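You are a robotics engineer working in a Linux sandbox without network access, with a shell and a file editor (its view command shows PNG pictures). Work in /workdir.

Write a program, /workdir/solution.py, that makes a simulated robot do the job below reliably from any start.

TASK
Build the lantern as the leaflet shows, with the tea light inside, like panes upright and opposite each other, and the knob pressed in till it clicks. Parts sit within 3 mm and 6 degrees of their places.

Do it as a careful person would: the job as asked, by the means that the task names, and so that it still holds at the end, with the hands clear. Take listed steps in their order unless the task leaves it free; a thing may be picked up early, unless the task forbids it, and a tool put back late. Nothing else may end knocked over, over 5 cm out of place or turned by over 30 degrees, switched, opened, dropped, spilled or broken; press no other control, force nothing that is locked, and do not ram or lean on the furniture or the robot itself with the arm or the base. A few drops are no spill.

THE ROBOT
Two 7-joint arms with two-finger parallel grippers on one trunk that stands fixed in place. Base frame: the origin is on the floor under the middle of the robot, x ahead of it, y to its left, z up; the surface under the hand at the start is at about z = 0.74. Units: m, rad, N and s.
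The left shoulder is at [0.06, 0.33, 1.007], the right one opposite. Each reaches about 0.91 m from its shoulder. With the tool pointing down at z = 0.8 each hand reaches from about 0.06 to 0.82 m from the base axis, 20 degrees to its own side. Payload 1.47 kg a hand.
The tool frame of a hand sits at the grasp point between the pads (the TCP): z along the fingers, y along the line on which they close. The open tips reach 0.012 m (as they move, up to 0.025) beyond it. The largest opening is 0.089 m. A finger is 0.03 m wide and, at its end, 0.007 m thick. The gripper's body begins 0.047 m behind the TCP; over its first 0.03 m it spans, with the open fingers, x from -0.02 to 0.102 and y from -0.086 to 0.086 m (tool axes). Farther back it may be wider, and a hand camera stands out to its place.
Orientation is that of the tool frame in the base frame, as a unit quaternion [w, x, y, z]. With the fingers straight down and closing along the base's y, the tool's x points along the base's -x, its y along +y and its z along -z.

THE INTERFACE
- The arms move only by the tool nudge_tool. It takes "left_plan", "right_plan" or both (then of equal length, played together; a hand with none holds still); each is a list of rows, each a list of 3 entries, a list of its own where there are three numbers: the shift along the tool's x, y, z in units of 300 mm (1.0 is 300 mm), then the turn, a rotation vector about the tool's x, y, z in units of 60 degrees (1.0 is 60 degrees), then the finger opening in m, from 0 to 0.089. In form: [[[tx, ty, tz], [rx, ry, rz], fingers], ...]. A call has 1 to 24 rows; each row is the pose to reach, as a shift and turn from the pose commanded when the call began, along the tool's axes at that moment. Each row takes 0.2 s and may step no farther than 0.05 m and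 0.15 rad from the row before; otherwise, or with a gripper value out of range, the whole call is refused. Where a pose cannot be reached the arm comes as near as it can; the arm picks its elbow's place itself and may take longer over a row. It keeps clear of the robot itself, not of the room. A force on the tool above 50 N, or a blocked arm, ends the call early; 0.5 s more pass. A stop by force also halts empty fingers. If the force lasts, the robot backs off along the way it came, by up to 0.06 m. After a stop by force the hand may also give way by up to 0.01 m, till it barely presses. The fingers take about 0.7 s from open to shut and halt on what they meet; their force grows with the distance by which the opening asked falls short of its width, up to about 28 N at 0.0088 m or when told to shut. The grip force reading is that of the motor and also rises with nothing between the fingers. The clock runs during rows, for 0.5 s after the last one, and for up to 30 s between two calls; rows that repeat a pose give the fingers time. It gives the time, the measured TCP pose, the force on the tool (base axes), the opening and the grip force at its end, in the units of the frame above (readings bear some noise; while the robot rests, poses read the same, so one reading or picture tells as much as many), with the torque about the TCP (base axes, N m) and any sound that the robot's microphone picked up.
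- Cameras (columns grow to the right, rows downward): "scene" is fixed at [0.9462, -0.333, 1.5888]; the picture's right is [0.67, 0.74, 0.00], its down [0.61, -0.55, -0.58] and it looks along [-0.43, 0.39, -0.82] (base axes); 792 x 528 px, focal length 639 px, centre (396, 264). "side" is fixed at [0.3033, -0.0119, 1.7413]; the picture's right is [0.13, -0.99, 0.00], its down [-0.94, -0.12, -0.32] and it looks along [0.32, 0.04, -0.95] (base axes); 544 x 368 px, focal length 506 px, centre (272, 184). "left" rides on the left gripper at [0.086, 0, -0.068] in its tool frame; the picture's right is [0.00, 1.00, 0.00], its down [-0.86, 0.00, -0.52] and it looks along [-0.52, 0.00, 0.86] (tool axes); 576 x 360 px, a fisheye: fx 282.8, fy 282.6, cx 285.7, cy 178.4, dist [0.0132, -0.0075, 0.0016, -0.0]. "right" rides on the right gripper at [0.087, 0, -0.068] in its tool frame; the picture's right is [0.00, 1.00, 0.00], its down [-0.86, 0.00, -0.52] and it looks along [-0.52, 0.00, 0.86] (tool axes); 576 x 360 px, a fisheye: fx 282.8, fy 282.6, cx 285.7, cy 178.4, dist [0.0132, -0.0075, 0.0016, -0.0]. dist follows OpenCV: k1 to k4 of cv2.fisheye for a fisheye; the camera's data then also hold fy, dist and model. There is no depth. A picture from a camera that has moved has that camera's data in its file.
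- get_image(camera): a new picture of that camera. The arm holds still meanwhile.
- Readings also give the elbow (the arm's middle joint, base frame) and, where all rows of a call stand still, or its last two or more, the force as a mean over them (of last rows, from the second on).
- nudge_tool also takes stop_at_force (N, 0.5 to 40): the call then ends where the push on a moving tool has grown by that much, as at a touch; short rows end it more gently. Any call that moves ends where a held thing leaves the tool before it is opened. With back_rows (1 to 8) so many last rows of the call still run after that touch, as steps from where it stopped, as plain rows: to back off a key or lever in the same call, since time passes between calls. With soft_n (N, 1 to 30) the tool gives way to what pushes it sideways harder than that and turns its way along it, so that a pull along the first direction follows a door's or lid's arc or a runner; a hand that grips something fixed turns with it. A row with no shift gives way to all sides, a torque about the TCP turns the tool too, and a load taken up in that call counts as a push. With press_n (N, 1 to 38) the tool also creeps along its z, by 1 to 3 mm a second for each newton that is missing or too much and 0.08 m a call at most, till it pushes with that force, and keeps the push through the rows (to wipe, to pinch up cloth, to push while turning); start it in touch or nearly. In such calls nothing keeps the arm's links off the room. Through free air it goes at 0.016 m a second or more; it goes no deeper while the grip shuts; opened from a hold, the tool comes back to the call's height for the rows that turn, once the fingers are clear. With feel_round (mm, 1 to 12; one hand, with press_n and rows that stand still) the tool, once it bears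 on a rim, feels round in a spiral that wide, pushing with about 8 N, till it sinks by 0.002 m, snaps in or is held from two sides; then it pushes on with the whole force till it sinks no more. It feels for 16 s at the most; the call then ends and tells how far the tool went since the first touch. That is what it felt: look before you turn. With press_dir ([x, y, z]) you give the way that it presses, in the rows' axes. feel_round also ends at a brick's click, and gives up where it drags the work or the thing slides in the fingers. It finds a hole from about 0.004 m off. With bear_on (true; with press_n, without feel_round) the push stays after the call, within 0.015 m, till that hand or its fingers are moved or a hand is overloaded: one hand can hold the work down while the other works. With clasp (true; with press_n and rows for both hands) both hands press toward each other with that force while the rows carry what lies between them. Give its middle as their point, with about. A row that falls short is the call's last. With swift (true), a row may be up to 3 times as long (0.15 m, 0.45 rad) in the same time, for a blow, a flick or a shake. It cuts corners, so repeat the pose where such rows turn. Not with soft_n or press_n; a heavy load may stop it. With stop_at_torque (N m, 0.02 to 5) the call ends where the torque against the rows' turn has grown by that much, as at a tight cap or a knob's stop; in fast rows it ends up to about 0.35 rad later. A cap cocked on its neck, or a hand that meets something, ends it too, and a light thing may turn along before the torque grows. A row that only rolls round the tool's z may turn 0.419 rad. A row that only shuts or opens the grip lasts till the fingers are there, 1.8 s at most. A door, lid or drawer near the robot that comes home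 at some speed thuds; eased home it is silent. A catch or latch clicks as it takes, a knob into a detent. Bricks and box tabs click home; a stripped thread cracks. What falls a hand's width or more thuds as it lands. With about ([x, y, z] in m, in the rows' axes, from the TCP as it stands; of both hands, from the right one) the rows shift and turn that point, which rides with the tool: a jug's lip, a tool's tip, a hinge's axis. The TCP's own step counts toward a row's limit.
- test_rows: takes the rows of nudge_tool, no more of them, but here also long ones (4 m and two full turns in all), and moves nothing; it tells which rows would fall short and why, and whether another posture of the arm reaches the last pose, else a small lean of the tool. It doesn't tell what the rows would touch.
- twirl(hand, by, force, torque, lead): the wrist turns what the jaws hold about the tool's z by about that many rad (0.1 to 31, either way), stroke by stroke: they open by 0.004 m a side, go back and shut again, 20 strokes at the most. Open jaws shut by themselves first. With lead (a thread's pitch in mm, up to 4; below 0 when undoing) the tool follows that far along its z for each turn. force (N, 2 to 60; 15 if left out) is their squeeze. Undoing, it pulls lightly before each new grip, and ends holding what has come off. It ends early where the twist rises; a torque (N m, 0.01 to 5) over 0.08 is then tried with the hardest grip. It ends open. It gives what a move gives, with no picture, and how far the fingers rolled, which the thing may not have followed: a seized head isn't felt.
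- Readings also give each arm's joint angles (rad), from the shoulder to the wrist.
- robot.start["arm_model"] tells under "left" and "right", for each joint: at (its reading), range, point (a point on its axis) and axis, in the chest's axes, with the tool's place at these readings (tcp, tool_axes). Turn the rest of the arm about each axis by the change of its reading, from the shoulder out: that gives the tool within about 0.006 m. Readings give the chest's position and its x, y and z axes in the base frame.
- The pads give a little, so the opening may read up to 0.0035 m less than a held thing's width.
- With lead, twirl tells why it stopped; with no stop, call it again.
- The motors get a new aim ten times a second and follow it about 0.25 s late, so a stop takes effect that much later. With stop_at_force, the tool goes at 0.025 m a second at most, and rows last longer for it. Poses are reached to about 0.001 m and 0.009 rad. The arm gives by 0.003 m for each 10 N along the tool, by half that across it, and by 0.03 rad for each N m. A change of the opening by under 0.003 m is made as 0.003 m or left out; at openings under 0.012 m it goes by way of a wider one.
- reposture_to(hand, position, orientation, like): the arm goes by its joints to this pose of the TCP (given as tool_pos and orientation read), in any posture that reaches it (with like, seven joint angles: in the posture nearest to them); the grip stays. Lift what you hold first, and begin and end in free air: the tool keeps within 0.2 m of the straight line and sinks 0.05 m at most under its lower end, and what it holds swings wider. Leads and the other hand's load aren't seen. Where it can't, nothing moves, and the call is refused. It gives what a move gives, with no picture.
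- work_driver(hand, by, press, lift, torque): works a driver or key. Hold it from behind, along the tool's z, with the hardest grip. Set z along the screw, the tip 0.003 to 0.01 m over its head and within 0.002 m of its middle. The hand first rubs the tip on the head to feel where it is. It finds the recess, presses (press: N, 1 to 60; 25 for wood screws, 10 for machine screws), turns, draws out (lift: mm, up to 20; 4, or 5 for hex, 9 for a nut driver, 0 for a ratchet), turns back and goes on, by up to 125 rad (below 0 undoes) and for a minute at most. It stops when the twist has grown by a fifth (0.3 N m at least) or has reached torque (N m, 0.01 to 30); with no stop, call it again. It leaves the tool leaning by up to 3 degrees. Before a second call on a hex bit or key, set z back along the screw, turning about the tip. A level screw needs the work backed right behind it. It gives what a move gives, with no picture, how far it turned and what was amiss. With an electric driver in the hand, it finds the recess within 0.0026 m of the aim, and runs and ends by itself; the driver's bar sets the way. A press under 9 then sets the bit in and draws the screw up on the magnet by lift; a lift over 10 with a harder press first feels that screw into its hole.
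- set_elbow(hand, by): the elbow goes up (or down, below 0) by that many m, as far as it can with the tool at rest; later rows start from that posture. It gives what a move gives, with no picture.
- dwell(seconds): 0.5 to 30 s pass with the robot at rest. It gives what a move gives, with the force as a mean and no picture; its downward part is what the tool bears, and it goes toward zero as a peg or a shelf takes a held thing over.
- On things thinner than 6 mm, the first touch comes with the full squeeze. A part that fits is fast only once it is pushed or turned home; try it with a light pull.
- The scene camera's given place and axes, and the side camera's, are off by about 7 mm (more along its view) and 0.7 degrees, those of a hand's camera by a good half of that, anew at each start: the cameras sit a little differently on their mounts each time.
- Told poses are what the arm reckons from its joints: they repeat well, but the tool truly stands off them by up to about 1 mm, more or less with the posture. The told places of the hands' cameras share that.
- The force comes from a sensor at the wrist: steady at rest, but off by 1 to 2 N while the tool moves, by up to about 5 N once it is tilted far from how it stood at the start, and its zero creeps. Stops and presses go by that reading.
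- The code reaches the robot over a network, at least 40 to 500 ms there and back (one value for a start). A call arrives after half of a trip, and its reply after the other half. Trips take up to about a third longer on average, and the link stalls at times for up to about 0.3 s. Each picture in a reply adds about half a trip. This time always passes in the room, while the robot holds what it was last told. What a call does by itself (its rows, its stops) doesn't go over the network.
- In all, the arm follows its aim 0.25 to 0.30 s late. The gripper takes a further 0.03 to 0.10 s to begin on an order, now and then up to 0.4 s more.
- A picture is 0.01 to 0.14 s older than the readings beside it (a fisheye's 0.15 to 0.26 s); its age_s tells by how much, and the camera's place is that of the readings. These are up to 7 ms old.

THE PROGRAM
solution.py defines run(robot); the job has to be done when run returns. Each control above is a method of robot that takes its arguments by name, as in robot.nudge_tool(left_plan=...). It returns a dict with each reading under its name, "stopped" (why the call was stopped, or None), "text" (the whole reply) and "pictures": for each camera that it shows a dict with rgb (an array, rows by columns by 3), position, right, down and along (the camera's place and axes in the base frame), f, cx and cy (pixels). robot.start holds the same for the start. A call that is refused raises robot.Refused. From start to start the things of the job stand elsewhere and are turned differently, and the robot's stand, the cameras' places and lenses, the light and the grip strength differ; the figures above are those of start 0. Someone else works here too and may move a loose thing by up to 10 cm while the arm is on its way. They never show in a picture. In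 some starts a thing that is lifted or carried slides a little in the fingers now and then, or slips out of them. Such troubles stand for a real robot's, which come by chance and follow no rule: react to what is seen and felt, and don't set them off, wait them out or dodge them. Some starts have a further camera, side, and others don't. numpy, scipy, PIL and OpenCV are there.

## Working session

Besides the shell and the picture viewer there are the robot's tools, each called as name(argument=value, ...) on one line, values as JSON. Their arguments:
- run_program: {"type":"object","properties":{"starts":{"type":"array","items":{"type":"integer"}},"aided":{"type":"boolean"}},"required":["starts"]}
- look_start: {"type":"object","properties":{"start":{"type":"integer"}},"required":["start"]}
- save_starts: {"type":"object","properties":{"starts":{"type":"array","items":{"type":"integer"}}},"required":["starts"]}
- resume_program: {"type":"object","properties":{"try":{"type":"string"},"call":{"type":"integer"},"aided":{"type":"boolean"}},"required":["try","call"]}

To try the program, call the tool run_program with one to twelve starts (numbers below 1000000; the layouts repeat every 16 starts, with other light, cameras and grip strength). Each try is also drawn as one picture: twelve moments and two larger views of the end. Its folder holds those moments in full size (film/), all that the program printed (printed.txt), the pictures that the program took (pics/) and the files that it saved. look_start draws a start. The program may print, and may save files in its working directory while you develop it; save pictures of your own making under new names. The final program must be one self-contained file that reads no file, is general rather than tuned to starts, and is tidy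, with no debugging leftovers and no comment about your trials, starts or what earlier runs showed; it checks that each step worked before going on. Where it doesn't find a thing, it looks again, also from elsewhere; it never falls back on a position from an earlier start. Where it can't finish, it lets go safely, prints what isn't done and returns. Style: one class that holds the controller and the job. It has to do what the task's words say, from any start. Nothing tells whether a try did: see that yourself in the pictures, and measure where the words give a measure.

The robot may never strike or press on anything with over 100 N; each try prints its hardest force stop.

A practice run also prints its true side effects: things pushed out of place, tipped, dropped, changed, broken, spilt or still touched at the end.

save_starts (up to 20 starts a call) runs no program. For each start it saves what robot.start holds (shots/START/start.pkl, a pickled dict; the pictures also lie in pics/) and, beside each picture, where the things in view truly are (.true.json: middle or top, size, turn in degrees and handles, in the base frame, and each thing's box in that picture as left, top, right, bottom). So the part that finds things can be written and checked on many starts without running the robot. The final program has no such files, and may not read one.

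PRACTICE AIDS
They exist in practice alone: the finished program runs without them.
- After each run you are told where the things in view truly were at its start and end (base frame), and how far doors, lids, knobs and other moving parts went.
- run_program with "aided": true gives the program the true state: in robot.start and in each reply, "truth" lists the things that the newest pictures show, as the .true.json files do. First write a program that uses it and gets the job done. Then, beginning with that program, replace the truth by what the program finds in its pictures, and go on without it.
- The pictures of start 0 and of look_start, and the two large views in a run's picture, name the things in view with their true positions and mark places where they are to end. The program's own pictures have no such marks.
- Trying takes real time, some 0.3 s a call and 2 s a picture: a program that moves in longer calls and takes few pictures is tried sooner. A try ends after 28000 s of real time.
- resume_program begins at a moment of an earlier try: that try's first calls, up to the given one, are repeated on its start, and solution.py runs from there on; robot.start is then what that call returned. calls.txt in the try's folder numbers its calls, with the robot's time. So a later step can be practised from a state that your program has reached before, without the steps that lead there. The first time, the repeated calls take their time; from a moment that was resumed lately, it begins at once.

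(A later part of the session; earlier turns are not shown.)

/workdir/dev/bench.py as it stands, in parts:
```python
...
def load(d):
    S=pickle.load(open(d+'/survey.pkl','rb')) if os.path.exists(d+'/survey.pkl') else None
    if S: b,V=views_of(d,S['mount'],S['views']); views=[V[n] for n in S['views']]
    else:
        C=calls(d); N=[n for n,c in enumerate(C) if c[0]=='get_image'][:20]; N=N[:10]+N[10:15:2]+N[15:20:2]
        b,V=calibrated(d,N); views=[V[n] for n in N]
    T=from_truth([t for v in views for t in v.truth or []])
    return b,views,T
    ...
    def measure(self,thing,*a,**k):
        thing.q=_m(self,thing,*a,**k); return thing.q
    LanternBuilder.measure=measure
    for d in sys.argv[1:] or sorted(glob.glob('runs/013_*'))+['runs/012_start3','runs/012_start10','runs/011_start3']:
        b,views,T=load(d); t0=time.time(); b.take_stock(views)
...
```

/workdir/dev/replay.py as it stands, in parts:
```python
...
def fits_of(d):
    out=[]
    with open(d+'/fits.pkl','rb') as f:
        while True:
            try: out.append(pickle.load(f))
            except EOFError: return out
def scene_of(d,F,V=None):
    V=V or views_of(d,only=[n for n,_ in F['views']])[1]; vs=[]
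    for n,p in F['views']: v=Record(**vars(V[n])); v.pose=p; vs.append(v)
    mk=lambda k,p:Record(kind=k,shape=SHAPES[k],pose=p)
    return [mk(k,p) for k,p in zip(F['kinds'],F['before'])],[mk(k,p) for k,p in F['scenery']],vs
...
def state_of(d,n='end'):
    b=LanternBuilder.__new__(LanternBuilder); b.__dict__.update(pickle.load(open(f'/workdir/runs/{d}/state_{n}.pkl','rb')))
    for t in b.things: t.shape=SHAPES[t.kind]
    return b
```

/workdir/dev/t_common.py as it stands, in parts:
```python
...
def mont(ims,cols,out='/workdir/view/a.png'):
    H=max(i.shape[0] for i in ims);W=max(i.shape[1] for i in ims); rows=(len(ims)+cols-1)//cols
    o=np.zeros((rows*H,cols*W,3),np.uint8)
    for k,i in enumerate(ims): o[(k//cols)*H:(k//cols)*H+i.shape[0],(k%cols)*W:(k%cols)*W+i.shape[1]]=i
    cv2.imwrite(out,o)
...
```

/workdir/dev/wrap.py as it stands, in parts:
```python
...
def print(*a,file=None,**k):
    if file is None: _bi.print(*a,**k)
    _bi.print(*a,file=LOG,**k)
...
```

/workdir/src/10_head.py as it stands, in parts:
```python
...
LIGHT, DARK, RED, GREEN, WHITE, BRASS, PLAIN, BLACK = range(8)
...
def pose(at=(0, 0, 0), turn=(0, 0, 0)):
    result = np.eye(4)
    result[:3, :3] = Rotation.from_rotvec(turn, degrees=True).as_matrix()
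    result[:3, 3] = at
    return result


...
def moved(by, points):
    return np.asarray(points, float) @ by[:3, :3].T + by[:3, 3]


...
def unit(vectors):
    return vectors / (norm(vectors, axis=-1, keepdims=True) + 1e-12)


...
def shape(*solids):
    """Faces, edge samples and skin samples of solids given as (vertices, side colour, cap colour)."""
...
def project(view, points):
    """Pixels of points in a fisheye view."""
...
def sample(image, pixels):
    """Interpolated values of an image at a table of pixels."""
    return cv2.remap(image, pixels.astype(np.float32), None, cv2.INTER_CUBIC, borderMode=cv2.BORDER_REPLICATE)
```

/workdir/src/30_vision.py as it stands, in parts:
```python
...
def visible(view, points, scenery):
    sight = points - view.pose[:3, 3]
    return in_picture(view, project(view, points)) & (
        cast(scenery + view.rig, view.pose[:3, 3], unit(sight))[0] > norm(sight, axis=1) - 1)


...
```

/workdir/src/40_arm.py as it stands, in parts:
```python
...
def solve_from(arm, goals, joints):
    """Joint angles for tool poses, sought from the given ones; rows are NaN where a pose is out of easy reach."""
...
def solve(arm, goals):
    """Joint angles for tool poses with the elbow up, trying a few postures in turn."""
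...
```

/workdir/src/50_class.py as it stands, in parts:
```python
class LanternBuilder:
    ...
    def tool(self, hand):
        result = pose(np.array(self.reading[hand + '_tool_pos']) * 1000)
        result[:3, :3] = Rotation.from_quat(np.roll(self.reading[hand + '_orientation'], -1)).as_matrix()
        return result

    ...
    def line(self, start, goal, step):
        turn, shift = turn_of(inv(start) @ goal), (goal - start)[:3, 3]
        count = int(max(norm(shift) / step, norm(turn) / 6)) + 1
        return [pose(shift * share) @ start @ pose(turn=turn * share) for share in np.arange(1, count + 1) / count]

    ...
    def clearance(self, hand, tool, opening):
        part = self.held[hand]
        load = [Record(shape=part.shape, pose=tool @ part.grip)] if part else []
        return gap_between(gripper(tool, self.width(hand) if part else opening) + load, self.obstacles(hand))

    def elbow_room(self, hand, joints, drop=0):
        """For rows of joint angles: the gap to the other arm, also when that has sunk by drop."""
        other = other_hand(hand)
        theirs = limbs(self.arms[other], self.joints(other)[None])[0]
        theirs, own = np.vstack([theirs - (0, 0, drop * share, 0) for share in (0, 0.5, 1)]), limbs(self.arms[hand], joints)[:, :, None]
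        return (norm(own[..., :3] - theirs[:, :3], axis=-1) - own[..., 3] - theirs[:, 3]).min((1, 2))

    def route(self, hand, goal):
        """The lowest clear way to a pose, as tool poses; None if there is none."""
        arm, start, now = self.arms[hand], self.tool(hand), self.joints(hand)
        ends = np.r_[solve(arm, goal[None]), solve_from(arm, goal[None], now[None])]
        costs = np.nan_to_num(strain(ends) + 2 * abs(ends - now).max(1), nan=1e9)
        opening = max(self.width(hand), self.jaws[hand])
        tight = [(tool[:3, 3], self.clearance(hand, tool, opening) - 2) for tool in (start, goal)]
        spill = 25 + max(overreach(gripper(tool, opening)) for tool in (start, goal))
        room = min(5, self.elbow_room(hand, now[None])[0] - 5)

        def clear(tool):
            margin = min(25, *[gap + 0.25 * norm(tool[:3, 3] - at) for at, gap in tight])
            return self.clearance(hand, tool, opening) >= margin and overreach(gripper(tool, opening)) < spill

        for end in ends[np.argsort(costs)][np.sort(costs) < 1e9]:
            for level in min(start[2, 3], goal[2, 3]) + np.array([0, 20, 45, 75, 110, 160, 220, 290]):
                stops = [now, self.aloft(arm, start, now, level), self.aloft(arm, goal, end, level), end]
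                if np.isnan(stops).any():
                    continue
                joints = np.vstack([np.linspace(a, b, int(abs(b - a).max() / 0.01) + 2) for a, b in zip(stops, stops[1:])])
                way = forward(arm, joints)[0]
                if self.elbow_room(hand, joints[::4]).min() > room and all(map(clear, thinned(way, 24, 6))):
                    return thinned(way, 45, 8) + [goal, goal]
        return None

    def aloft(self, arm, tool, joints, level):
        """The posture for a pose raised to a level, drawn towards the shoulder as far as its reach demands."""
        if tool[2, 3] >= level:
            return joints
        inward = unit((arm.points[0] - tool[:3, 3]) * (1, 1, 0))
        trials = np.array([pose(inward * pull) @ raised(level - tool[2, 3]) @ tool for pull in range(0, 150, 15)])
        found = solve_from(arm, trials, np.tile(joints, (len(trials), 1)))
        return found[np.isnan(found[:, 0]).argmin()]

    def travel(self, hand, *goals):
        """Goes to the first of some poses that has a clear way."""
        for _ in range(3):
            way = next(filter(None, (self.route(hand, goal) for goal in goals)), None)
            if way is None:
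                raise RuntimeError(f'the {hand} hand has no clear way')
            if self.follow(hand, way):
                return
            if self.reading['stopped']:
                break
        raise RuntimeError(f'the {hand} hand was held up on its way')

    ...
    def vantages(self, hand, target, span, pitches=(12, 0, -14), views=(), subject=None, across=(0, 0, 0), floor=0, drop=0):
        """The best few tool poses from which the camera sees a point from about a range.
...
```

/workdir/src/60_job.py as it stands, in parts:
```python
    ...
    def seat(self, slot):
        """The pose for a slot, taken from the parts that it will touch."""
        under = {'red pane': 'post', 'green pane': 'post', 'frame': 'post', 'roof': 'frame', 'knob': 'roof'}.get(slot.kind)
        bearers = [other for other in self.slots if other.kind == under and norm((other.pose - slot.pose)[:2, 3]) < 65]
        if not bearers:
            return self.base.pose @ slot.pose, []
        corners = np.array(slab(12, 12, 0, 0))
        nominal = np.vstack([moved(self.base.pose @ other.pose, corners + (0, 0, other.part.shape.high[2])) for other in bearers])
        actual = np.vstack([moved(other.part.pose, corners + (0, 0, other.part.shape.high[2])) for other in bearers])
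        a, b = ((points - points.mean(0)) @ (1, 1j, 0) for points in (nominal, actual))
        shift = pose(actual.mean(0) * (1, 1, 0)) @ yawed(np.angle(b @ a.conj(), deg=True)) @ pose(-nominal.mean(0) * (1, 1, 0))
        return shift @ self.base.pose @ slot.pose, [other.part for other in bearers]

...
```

```bash
cd /workdir && tail -16 runs/016_start48/log.txt | cut -c1-330; grep -A3 "^< take" runs/015_start48/log.txt | head -4 | cut -c1-200;  python - <<'E'
p='/workdir/src/50_class.py'; s=open(p).read()
s=s.replace('''        for end in ends[np.argsort(costs)][np.sort(costs) < 1e9]:
            for level in min(start[2, 3], goal[2, 3]) + np.array([0, 20, 45, 75, 110, 160, 220, 290]):
                stops = [now, self.aloft(arm, start, now, level), self.aloft(arm, goal, end, level), end]
''','''        for aside, end in itertools.product((0, 120, 240), ends[np.argsort(costs)][np.sort(costs) < 1e9]):
            for level in min(start[2, 3], goal[2, 3]) + np.array([0, 20, 45, 75, 110, 160, 220, 290]):
                stops = [now, self.aloft(arm, start, now, level, aside), self.aloft(arm, goal, end, level, aside), end]
''')
old=s[s.index("    def aloft("):s.index("    def travel(")]
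new='''    def aloft(self, arm, tool, joints, level, aside):
        """The posture for a pose raised to a level, moved aside towards the arm's own side and drawn into reach."""
        shoulder = arm.points[0]
        shift = (0, np.clip(shoulder[1] - tool[1, 3], -aside, aside), max(0, level - tool[2, 3]))
        if not any(shift):
            return joints
        inward = unit((shoulder - tool[:3, 3]) * (1, 1, 0))
        trials = np.array([pose(inward * pull + shift) @ tool for pull in range(0, 150, 15)])
        found = solve_from(arm, trials, np.tile(joints, (len(trials), 1)))
        return found[np.isnan(found[:, 0]).argmin()]

'''
s=s.replace(old,new); open(p,'w').write(s)
E
cat > dev/t8.py <<'E'
from replay import *
b=state_of('016_start37'); part=b.held['left']; t0=time.time()
V=b.vantages('right',part.pose[:3,3],285,(-26,-36,-46),subject=part,drop=22,across=np.cross(b.tool('left')[:3,1],(0,0,1)))
for v in V:
    q=solve(b.arms['right'],v[None]); w=b.route('right',v); print(v[:3,3],moved(v,(86,0,-68)),b.elbow_room('right',q,22),b.clearance('right',v,89),w and len(w),time.time()-t0)
E
python dev/t8.py
```

```text
< examine 0.8s 
> plan ['tea light']
< plan 0.9s ('left', 1, np.int64(23), 1)
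> take ['left', 'tea light']
#50 t=127.1 nudge_tool left n=11 {} p=[480.2  20.8 813.1] w=56.0 F=[0.0, 0.3, 0.3]  
#51 pic left
      fit tea light v=1 q=0.83 at [479.19  21.47 738.92] moved [0.05 0.07 0.21] turned [-0.24  0.25  0.19] ERR [ 0.53  0.42 -0.33] yaw 26.2 tilt 0.9/0
      fit tea light v=3 q=0.86 at [479.12  21.45 738.76] moved [-0.02  0.05  0.05] turned [0.05 0.16 0.04] ERR [ 0.43  0.29 -0.5 ] yaw 26.1 tilt 1.0/0
#52 t=128.3 nudge_tool left n=2 {} p=[480.4  20.4 802.9] w=56.0 F=[0.2, -0.1, 0.2]  
#53 t=131.1 nudge_tool left n=11 {'stop_at_force': 5} p=[479.   21.  772.4] w=56.0 F=[-0.1, 0.1, 0.1]  
#54 t=132.6 nudge_tool left n=3 {} p=[479.8  21.7 772.5] w=36.7 F=[0.0, 0.2, 0.5]  
#55 t=134.6 nudge_tool left n=7 {} p=[479.6  21.9 802.4] w=36.7 F=[0.2, 0.1, -0.1]  
< take 0.2s 
> put ['left', 'tea light']
#56 t=136.4 nudge_tool left n=8 {} p=[594.4  36.5 801.5] w=0.0 F=[0.0, 0.1, 0.3] stopped in row 7 (left hand): the held thing left the tool; the commanded pose is now the  
CRASH RuntimeError('the tea light slipped out of the fingers') ['build:1190', 'add:1165', 'put:1112', 'travel:757', 'follow:678', 'note:667']
< take_stock 12.0s [('frame', [503.0, 369.0, 753.0]), ('base', [594.0, 36.0, 739.0]), ('post', [710.0, 212.0, 756.0]), ('post', [716.0, 368.0, 756.0]), ('post', [712.0, 264.0, 756.0]), ('post', [714.0
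< survey 19.4s 
= state 46
> add ['tea light']
[405.26  66.72 884.8 ] [296.6   66.72 870.18] [75.16] 30.0 47 0.7684028148651123
[337.83  66.72 908.32] [229.18  66.72 893.69] [96.18] 30.0 46 1.5267550945281982
[351.61 -11.43 908.32] [249.51 -48.59 893.69] [87.13] 30.0 45 1.9318697452545166
[414.97 121.8  884.8 ] [312.87 158.97 870.18] [36.24] 30.0 None 2.8579397201538086
[364.26  66.72 945.98] [254.71  66.72 950.45] [37.18] 30.0 46 3.6264302730560303
[426.58  66.72 911.12] [317.03  66.72 915.58] [20.3] 30.0 None 4.7329487800598145
```

```bash
cd /workdir && cat > dev/t8.py <<'E'
from bench import *
ims=[]
for name in ('red pane','green pane'):
    acc=[]
    for d in sorted(glob.glob('runs/013_*'))[:6]:
        b,views,T=load(d); b.things=T
        for t in [t for t in T if t.kind==name]:
            t.doubt=(2,2,0.5,2,2,3); b.measure(t,views)
            X,Z=np.meshgrid(np.arange(-40,40,0.2),np.arange(108,-4,-0.2)); P=moved(t.pose,np.stack([X,0*X,Z],-1))
            for v in views:
                s=moved(inv(t.pose),v.pose[:3,3])-(0,0,60)
                if abs(s[1])/norm(s)>0.45 and norm(s)<420:
                    vis=visible(v,P[::40,::40].reshape(-1,3),[x for x in T if x is not t]).reshape(P[::40,::40].shape[:2])
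                    if vis[1:10].mean()>0.95: acc.append(sample(v.belief[...,RED if name[0]=='r' else GREEN].astype(np.float32),project(v,P)))
    m=np.clip(np.mean(acc,0),0,1); print(len(acc)); im=cv2.cvtColor((m*255).astype(np.uint8),cv2.COLOR_GRAY2BGR)
    for z in range(0,105,10): cv2.line(im,(0,int((108-z)*5)),(400,int((108-z)*5)),(255,100,0),1); cv2.putText(im,str(z),(0,int((108-z)*5)),0,0.4,(0,0,255))
    for x in range(-30,31,10): cv2.line(im,((x+40)*5,0),((x+40)*5,560),(255,100,0),1)
    ims.append(im)
mont(ims,2)
E
python dev/t8.py
```

```text
17
4
```

View /workdir/view/a.png

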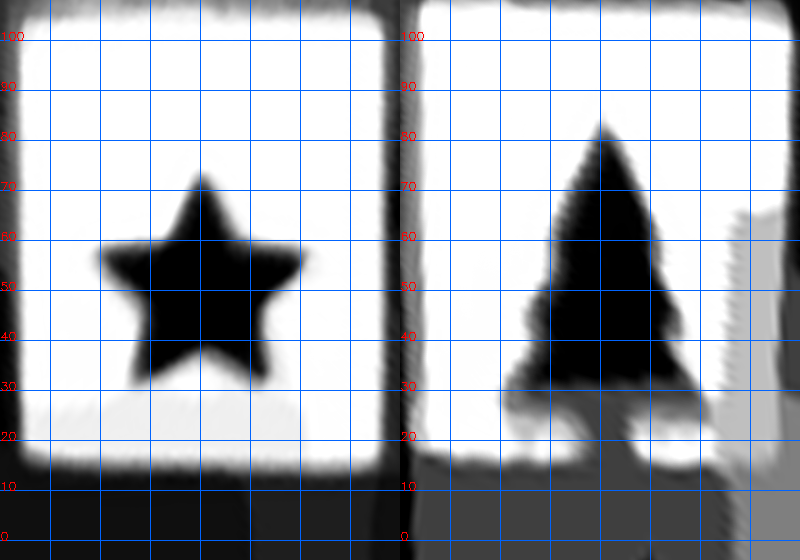

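```bash
cd /workdir && cat > dev/t8.py <<'E'
from replay import *
ims=[]
for d in ['015_start48','014_start37']:
    F=[f for f in fits_of('runs/'+d) if f['kinds']==['post'] and len(f['views'])<=2 and f['n']>60]
    for f in F[:4]:
        g,sc,vs=scene_of('runs/'+d,f); P=f['after'][0]
        for v in vs[-1:]:
            for z in (108,-4):
                c=moved(P,(0,0,z)); dist=norm(c-v.pose[:3,3]); px=project(v,c); r=int(283*16/dist)
                im=cv2.getRectSubPix((255*(v.rgb[:,:,::-1]/255.)**0.55).astype(np.uint8),(2*r,2*r),tuple(map(float,px))); im=cv2.resize(im,(240,240),interpolation=cv2.INTER_CUBIC); cv2.putText(im,f'{v.n} {z} {dist:.0f}',(2,14),0,0.5,(255,0,0)); ims.append(im)
mont(ims,6)
E
python dev/t8.py
```

```text
(no output)
```

View /workdir/view/a.png

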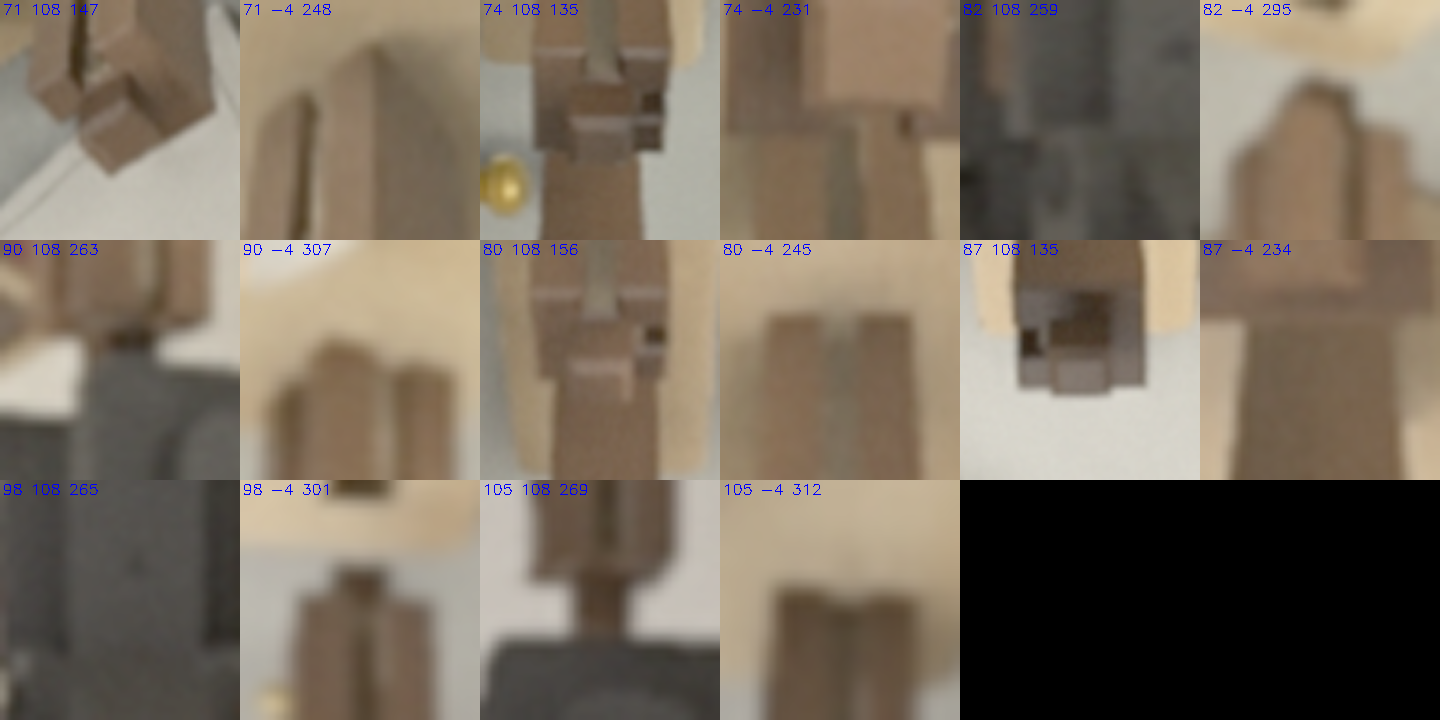

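```bash
cd /workdir && wc -l src/* && cat src/10_head.py src/20_parts.py src/25_kinds.py
```

```text
  173 src/10_head.py
   24 src/20_parts.py
   56 src/25_kinds.py
  263 src/30_vision.py
  113 src/40_arm.py
  311 src/50_class.py
  259 src/60_job.py
 1199 total
"""Builds the wooden lantern with two arms, guided by the two hand cameras and by touch.

Lengths are in millimetres and angles in degrees (joints in radians); a pose is a 4 x 4 matrix.
Every thing is modelled as a few coloured convex solids. The models serve to find things in
pictures, to measure them by their edges, and to keep the hands clear of them.
"""
import itertools
from types import SimpleNamespace as Record

import cv2
import numpy as np
from numpy.linalg import inv, norm
from scipy import ndimage
from scipy.spatial import ConvexHull
from scipy.spatial.transform import Rotation

HANDS = ('left', 'right')
TABLE = 740.0
LIGHT, DARK, RED, GREEN, WHITE, BRASS, PLAIN, BLACK = range(8)


def other_hand(hand):
    return HANDS[hand == 'left']


def pose(at=(0, 0, 0), turn=(0, 0, 0)):
    result = np.eye(4)
    result[:3, :3] = Rotation.from_rotvec(turn, degrees=True).as_matrix()
    result[:3, 3] = at
    return result


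def yawed(angle, at=(0, 0, 0)):
    return pose(at, (0, 0, angle))


def raised(height):
    return pose((0, 0, height))


def moved(by, points):
    return np.asarray(points, float) @ by[:3, :3].T + by[:3, 3]


def turn_of(matrix):
    return Rotation.from_matrix(matrix[..., :3, :3]).as_rotvec(degrees=True)


def levelled(where, height):
    return yawed(np.degrees(np.arctan2(where[1, 0], where[0, 0])), (*where[:2, 3], height))


def carry(things, goal):
    """Moves things as one, the first of them to a goal."""
    change = goal @ inv(things[0].pose)
    for thing in things:
        thing.pose = change @ thing.pose


def unit(vectors):
    return vectors / (norm(vectors, axis=-1, keepdims=True) + 1e-12)


def slab(width, depth, low, high, at=(0, 0), corner=0.0):
    """Vertices of a box, its upright edges cut back by corner."""
    return [(at[0] + sx * (width / 2 - a), at[1] + sy * (depth / 2 - b), z)
            for sx in (-1, 1) for sy in (-1, 1) for z in (low, high) for a, b in {(corner, 0), (0, corner)}]


def lathed(*rings, sides=20):
    """Vertices of a round body through rings of (radius, height)."""
    angles = np.arange(sides) * 2 * np.pi / sides
    return [(r * np.cos(a), r * np.sin(a), z) for r, z in rings for a in angles]


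def shape(*solids):
    """Faces, edge samples and skin samples of solids given as (vertices, side colour, cap colour)."""
    faces, colours, edges, skin = [], [], [], []
    for vertices, side, cap in solids:
        hull = ConvexHull(vertices)
        _, first, face_of = np.unique(hull.equations.round(4) + 0.0, axis=0, return_index=True, return_inverse=True)
        planes, face_of = hull.equations[first], face_of.ravel()
        colour = np.where(abs(planes[:, 2]) > 0.9, cap, side)
        faces.append(planes)
        colours.append(colour)
        for triangle, neighbours, face in zip(hull.points[hull.simplices], hull.neighbors, face_of):
            for k, other in enumerate(face_of[neighbours]):
                a, b = np.delete(triangle, k, 0)
                length = norm(b - a)
                if face < other and length > 1.2:
                    count, trim = int(length // 3) + 1, min(1.5, length / 3) / length
                    for share in trim + (np.arange(count) + 0.5) / count * (1 - 2 * trim):
                        edges.append([*(a + share * (b - a)), *unit(b - a), *planes[face, :3], *planes[other, :3],
                                      colour[face], colour[other]])
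            steps = int(norm(triangle - np.roll(triangle, 1, 0), axis=1).max() // 5) + 1
            mix = np.array([(i, j, steps - i - j) for i in range(steps + 1) for j in range(steps + 1 - i)]) / steps
            skin.append(np.c_[mix @ triangle, np.tile([*planes[face, :3], colour[face]], (len(mix), 1))])
    most = max(map(len, faces))
    skin = np.vstack(skin)
    result = Record(faces=np.array([np.resize(f, (most, 4)) for f in faces]), edges=np.array(edges),
                    colours=np.array([np.resize(c, most) for c in colours]),
                    low=skin[:, :3].min(0), high=skin[:, :3].max(0))
    result.middle, result.radius = (result.low + result.high) / 2, norm(result.high - result.low) / 2
    skin = skin[np.unique(np.c_[skin[:, :3] // 4, skin[:, 3:].round()], axis=0, return_index=True)[1]]
    skin = np.random.default_rng(0).permutation(skin[distance(result, skin[:, :3] + 0.3 * skin[:, 3:6]) > 0])
    result.skin, result.normals, result.tints = skin[:, :3], skin[:, 3:6], skin[:, 6].astype(int)
    result.probes = outline_probes(result)
    return result


def outline_probes(form):
    """Pairs of points just inside and outside a shape's edges: inner, outer, edge, two normals, colour, crease."""
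    edges = form.edges.copy()
    swap = edges[:, 12] > edges[:, 13]
    edges[swap, 6:] = edges[swap][:, [9, 10, 11, 6, 7, 8, 13, 12]]
    points, first, second, crease = edges[:, :3], edges[:, 6:9], edges[:, 9:12], edges[:, 12:13] != edges[:, 13:]
    outward = unit(np.where(crease, second - first * (first * second).sum(1, keepdims=True), first + second))
    inner, outer = points - 3.5 * outward, points + 4 * outward
    inner = np.where(distance(form, inner)[:, None] > 0.1, points - 2 * outward, inner)
    keep = (edges[:, 12] < PLAIN) & (distance(form, outer) > np.where(crease[:, 0], 0.5, 2))
    keep &= ~crease[:, 0] | (distance(form, inner + 0.3 * first) > 0)
    return np.random.default_rng(0).permutation(np.c_[inner, outer, points, first, second, edges[:, 12], crease][keep])[:120]


def distance(form, points):
    """How far points lie outside a shape, measured square to its faces; below zero inside."""
    heights = points @ form.faces.reshape(-1, 4)[:, :3].T + form.faces[..., 3].ravel()
    return heights.reshape(len(points), *form.faces.shape[:2]).max(2).min(1)


def cast(things, origin, rays):
    """Depth and colour of what rays from origin meet first; PLAIN where they meet no thing."""
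    depth, colour = np.full(len(rays), np.inf), np.full(len(rays), PLAIN)
    for thing in things:
        form, start = thing.shape, moved(inv(thing.pose), origin)
        local = rays @ thing.pose[:3, :3]
        near = np.flatnonzero(norm(np.cross(local, form.middle - start), axis=1) < form.radius)
        if not len(near):
            continue
        slope = (local[near] @ form.faces.reshape(-1, 4)[:, :3].T).reshape(len(near), *form.faces.shape[:2]) + 1e-12
        reach = -(form.faces[..., :3] @ start + form.faces[..., 3]) / slope
        entries = np.where(slope < 0, reach, -np.inf)
        enter = entries.max(2)
        enter[(enter > np.where(slope > 0, reach, np.inf).min(2)) | (enter < 0)] = np.inf
        rows, solid = np.arange(len(near)), enter.argmin(1)
        nearer = enter[rows, solid] < depth[near]
        depth[near[nearer]] = enter[rows, solid][nearer]
        colour[near[nearer]] = form.colours[solid, entries[rows, solid].argmax(1)][nearer]
    return depth, colour


def project(view, points):
    """Pixels of points in a fisheye view."""
    local = (points - view.pose[:3, 3]) @ view.pose[:3, :3]
    aside = np.hypot(local[..., 0], local[..., 1]) + 1e-9
    angle = np.arctan2(aside, local[..., 2])
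    bent = angle * np.polyval(view.lens, np.minimum(angle, 1.4) ** 2)
    return local[..., :2] * (bent / aside)[..., None] * view.focal + view.centre


def rays_of(view, pixels):
    flat = (pixels - view.centre) / view.focal
    angle = bent = norm(flat, axis=-1) + 1e-9
    for _ in range(4):
        angle = bent / np.polyval(view.lens, angle ** 2)
    return np.concatenate([flat * (np.sin(angle) / bent)[..., None], np.cos(angle)[..., None]], -1) @ view.pose[:3, :3].T


def sample(image, pixels):
    """Interpolated values of an image at a table of pixels."""
    return cv2.remap(image, pixels.astype(np.float32), None, cv2.INTER_CUBIC, borderMode=cv2.BORDER_REPLICATE)


# The parts. Each has its origin in the middle of the face that it stands on in the lantern.
CORNERS = [(-42, -42), (42, -42), (42, 42), (-42, 42)]
SHAPES = {
    'base': shape((slab(119.2, 119.2, 0, 14, corner=5), BLACK, LIGHT),
                  *[(slab(9, 9, 13, 14.05, at), LIGHT, BLACK) for at in CORNERS]),
    'tea light': shape((lathed((18.7, 0), (18.7, 22.3)), PLAIN, WHITE),
                       (lathed((2.5, 22.3), (4.5, 27.5), (4, 32), (0.8, 41.5), sides=10), BRASS, BRASS)),
    'post': shape((slab(18, 18, 0, 104), DARK, DARK), (slab(8, 8, -8, 113), DARK, DARK)),
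    'red pane': shape((slab(73, 3, 0, 104), RED, RED)),
    'green pane': shape((slab(73, 3, 0, 104), GREEN, GREEN)),
    'frame': shape(*[(moved(yawed(90 * k), slab(118.8, 31.9, 0, 7, (0, 43.45), 0)), BLACK, LIGHT) for k in range(4)],
                   *[(slab(10, 10, -0.05, 7.05, at), LIGHT, BLACK) for at in CORNERS]),
    'roof': shape((slab(52, 52, -6, 0), DARK, DARK), (slab(71.6, 71.6, 0, 6, corner=2), DARK, DARK),
                  (slab(57.6, 57.6, 6, 12, corner=2), DARK, DARK), (slab(43, 43, 12, 18, corner=2), DARK, DARK),
                  (slab(26, 26, 18, 34), DARK, DARK), (lathed((3.1, 33), (3.1, 34.05), sides=8), DARK, BLACK)),
    'knob': shape((lathed((1.7, -6), (2.4, -5), (2.4, 0), sides=10), BRASS, BRASS),
                  (lathed((5.5, 0), (5.5, 15), sides=16), BRASS, BRASS),
                  (lathed((7, 14), (9, 16), (9, 21.5), (6.5, 24), sides=16), BRASS, BRASS)),
    'post block': shape((slab(256, 56, 0, 16, corner=3), LIGHT, LIGHT)),
    'pane block': shape((slab(200, 100, 0, 23, corner=3), LIGHT, LIGHT)),
    'frame rest': shape((slab(110, 110, 0, 13), BLACK, BLACK)),
}


def pinch(point, yaws, width, bites, spare=16, swings=range(-180, 180, 10), cost=0):
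    """Grasps about a point of a part: the tool's pose in the part's frame, for each way round, swing and depth."""
    return [Record(tool=pose(point) @ yawed(yaw) @ pose(turn=(0, 180 + swing, 0)) @ raised(bite - finger_tip(width)),
                   width=width, opening=min(89, width + spare), cost=cost + 9 * rank)
            for yaw in yaws for swing in swings for rank, bite in enumerate(bites)]


def finger_tip(opening):
    """How far the finger tips reach beyond the grasp point."""
    return np.sqrt(55 ** 2 - (opening / 2 - 9) ** 2) - 30


def lying(turn, height, span, step):
    return [(yawed(yaw) @ pose(turn=turn), height and TABLE + height) for yaw in np.arange(0, span, step)]


def kind(count, rests, fallen=(), grasps=(), turns=(0,), depth=0, play=0.0):
    """count of such things, their attitudes as laid out and as fallen, their grasps, the turns that leave them
    looking the same, how deep they go into their seat and how much sideways play they have there."""
    return Record(count=count, rests=rests, fallen=list(fallen), grasps=grasps, turns=turns, depth=depth, play=play)


UPRIGHT, QUARTERS, ALL_ROUND = (0, 0, 0), range(0, 360, 90), range(0, 360, 15)
PANE = kind(2, lying(UPRIGHT, 5, 180, 4), lying((90, 0, 0), 1.5, 180, 4),
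            pinch((0, 0, 90), (0, 180), 3, (18, 10), 20) + pinch((0, 0, 30), (90, 270), 73, (0.9,), cost=20),
            (0, 180), 113, 0.6)
KINDS = {
    'frame': kind(1, lying(UPRIGHT, 14, 90, 5), lying(UPRIGHT, 0.01, 90, 5),
                  [g for at, yaws in (((0, 43.45), (0, 180)), ((0, -43.45), (0, 180)), ((43.45, 0), (90, 270)), ((-43.45, 0), (90, 270)))
                   for g in pinch((*at, 3.5), yaws, 32, (2.6, 0), 14, (-10, 0, 10))], QUARTERS, 9, 1.6),
    'base': kind(1, lying(UPRIGHT, 0.01, 90, 5), (),
                 [g for at, yaws in (((0, 36.6), (0, 180)), ((0, -36.6), (0, 180)), ((36.6, 0), (90, 270)), ((-36.6, 0), (90, 270)))
                  for g in pinch((*at, 10), yaws, 46.5, (2.5, 0), 7, (-10, 0, 10))], QUARTERS),
    'post': kind(4, lying(UPRIGHT, 16, 90, 15), lying((0, 90, 0), 9, 180, 4),
                 pinch((0, 0, 95), QUARTERS, 18, (20, 12, 7)) + pinch((0, 0, 35), QUARTERS, 18, (12, 7), cost=20),
                 (0,), 8, 1.0),
    'red pane': PANE,
    'green pane': PANE,
    'roof': kind(1, lying(UPRIGHT, 6, 90, 8), lying((180, 0, 0), 34, 90, 8),
                 pinch((0, 0, 26), QUARTERS, 26, (6.5, 3, 0), 20), QUARTERS, 6, 1.4),
    'tea light': kind(1, lying(UPRIGHT, 0.01, 1, 1), lying((0, 90, 0), 19, 360, 15),
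                      pinch((0, 0, 14), ALL_ROUND, 38, (4, 0), 18, range(-180, 180, 15)), ALL_ROUND, 8, 1.6),
    'knob': kind(1, lying((0, 79, 0), 5.4, 360, 12), lying((180, 0, 0), 24, 1, 1),
                 pinch((0, 0, 19), range(0, 360, 30), 18, (7.5, 5), 14), ALL_ROUND, 6, 0.8),
    'post block': kind(1, lying(UPRIGHT, 0.01, 180, 3)),
    'pane block': kind(1, lying(UPRIGHT, 0.01, 180, 4)),
    'frame rest': kind(1, ()),
}
# The leaflet's steps: each part and its place on the base. A post's grooves face its own x and y.
LEAFLET = [('tea light', raised(6)),
           *[('post', yawed(90 * k, (*at, 14))) for k, at in enumerate(CORNERS)],
           *[('red pane', yawed(0, (0, y, 14))) for y in (-42, 42)],
           *[('green pane', yawed(90, (x, 0, 14))) for x in (-42, 42)],
           ('frame', raised(118)), ('roof', raised(125)), ('knob', raised(159))]
```

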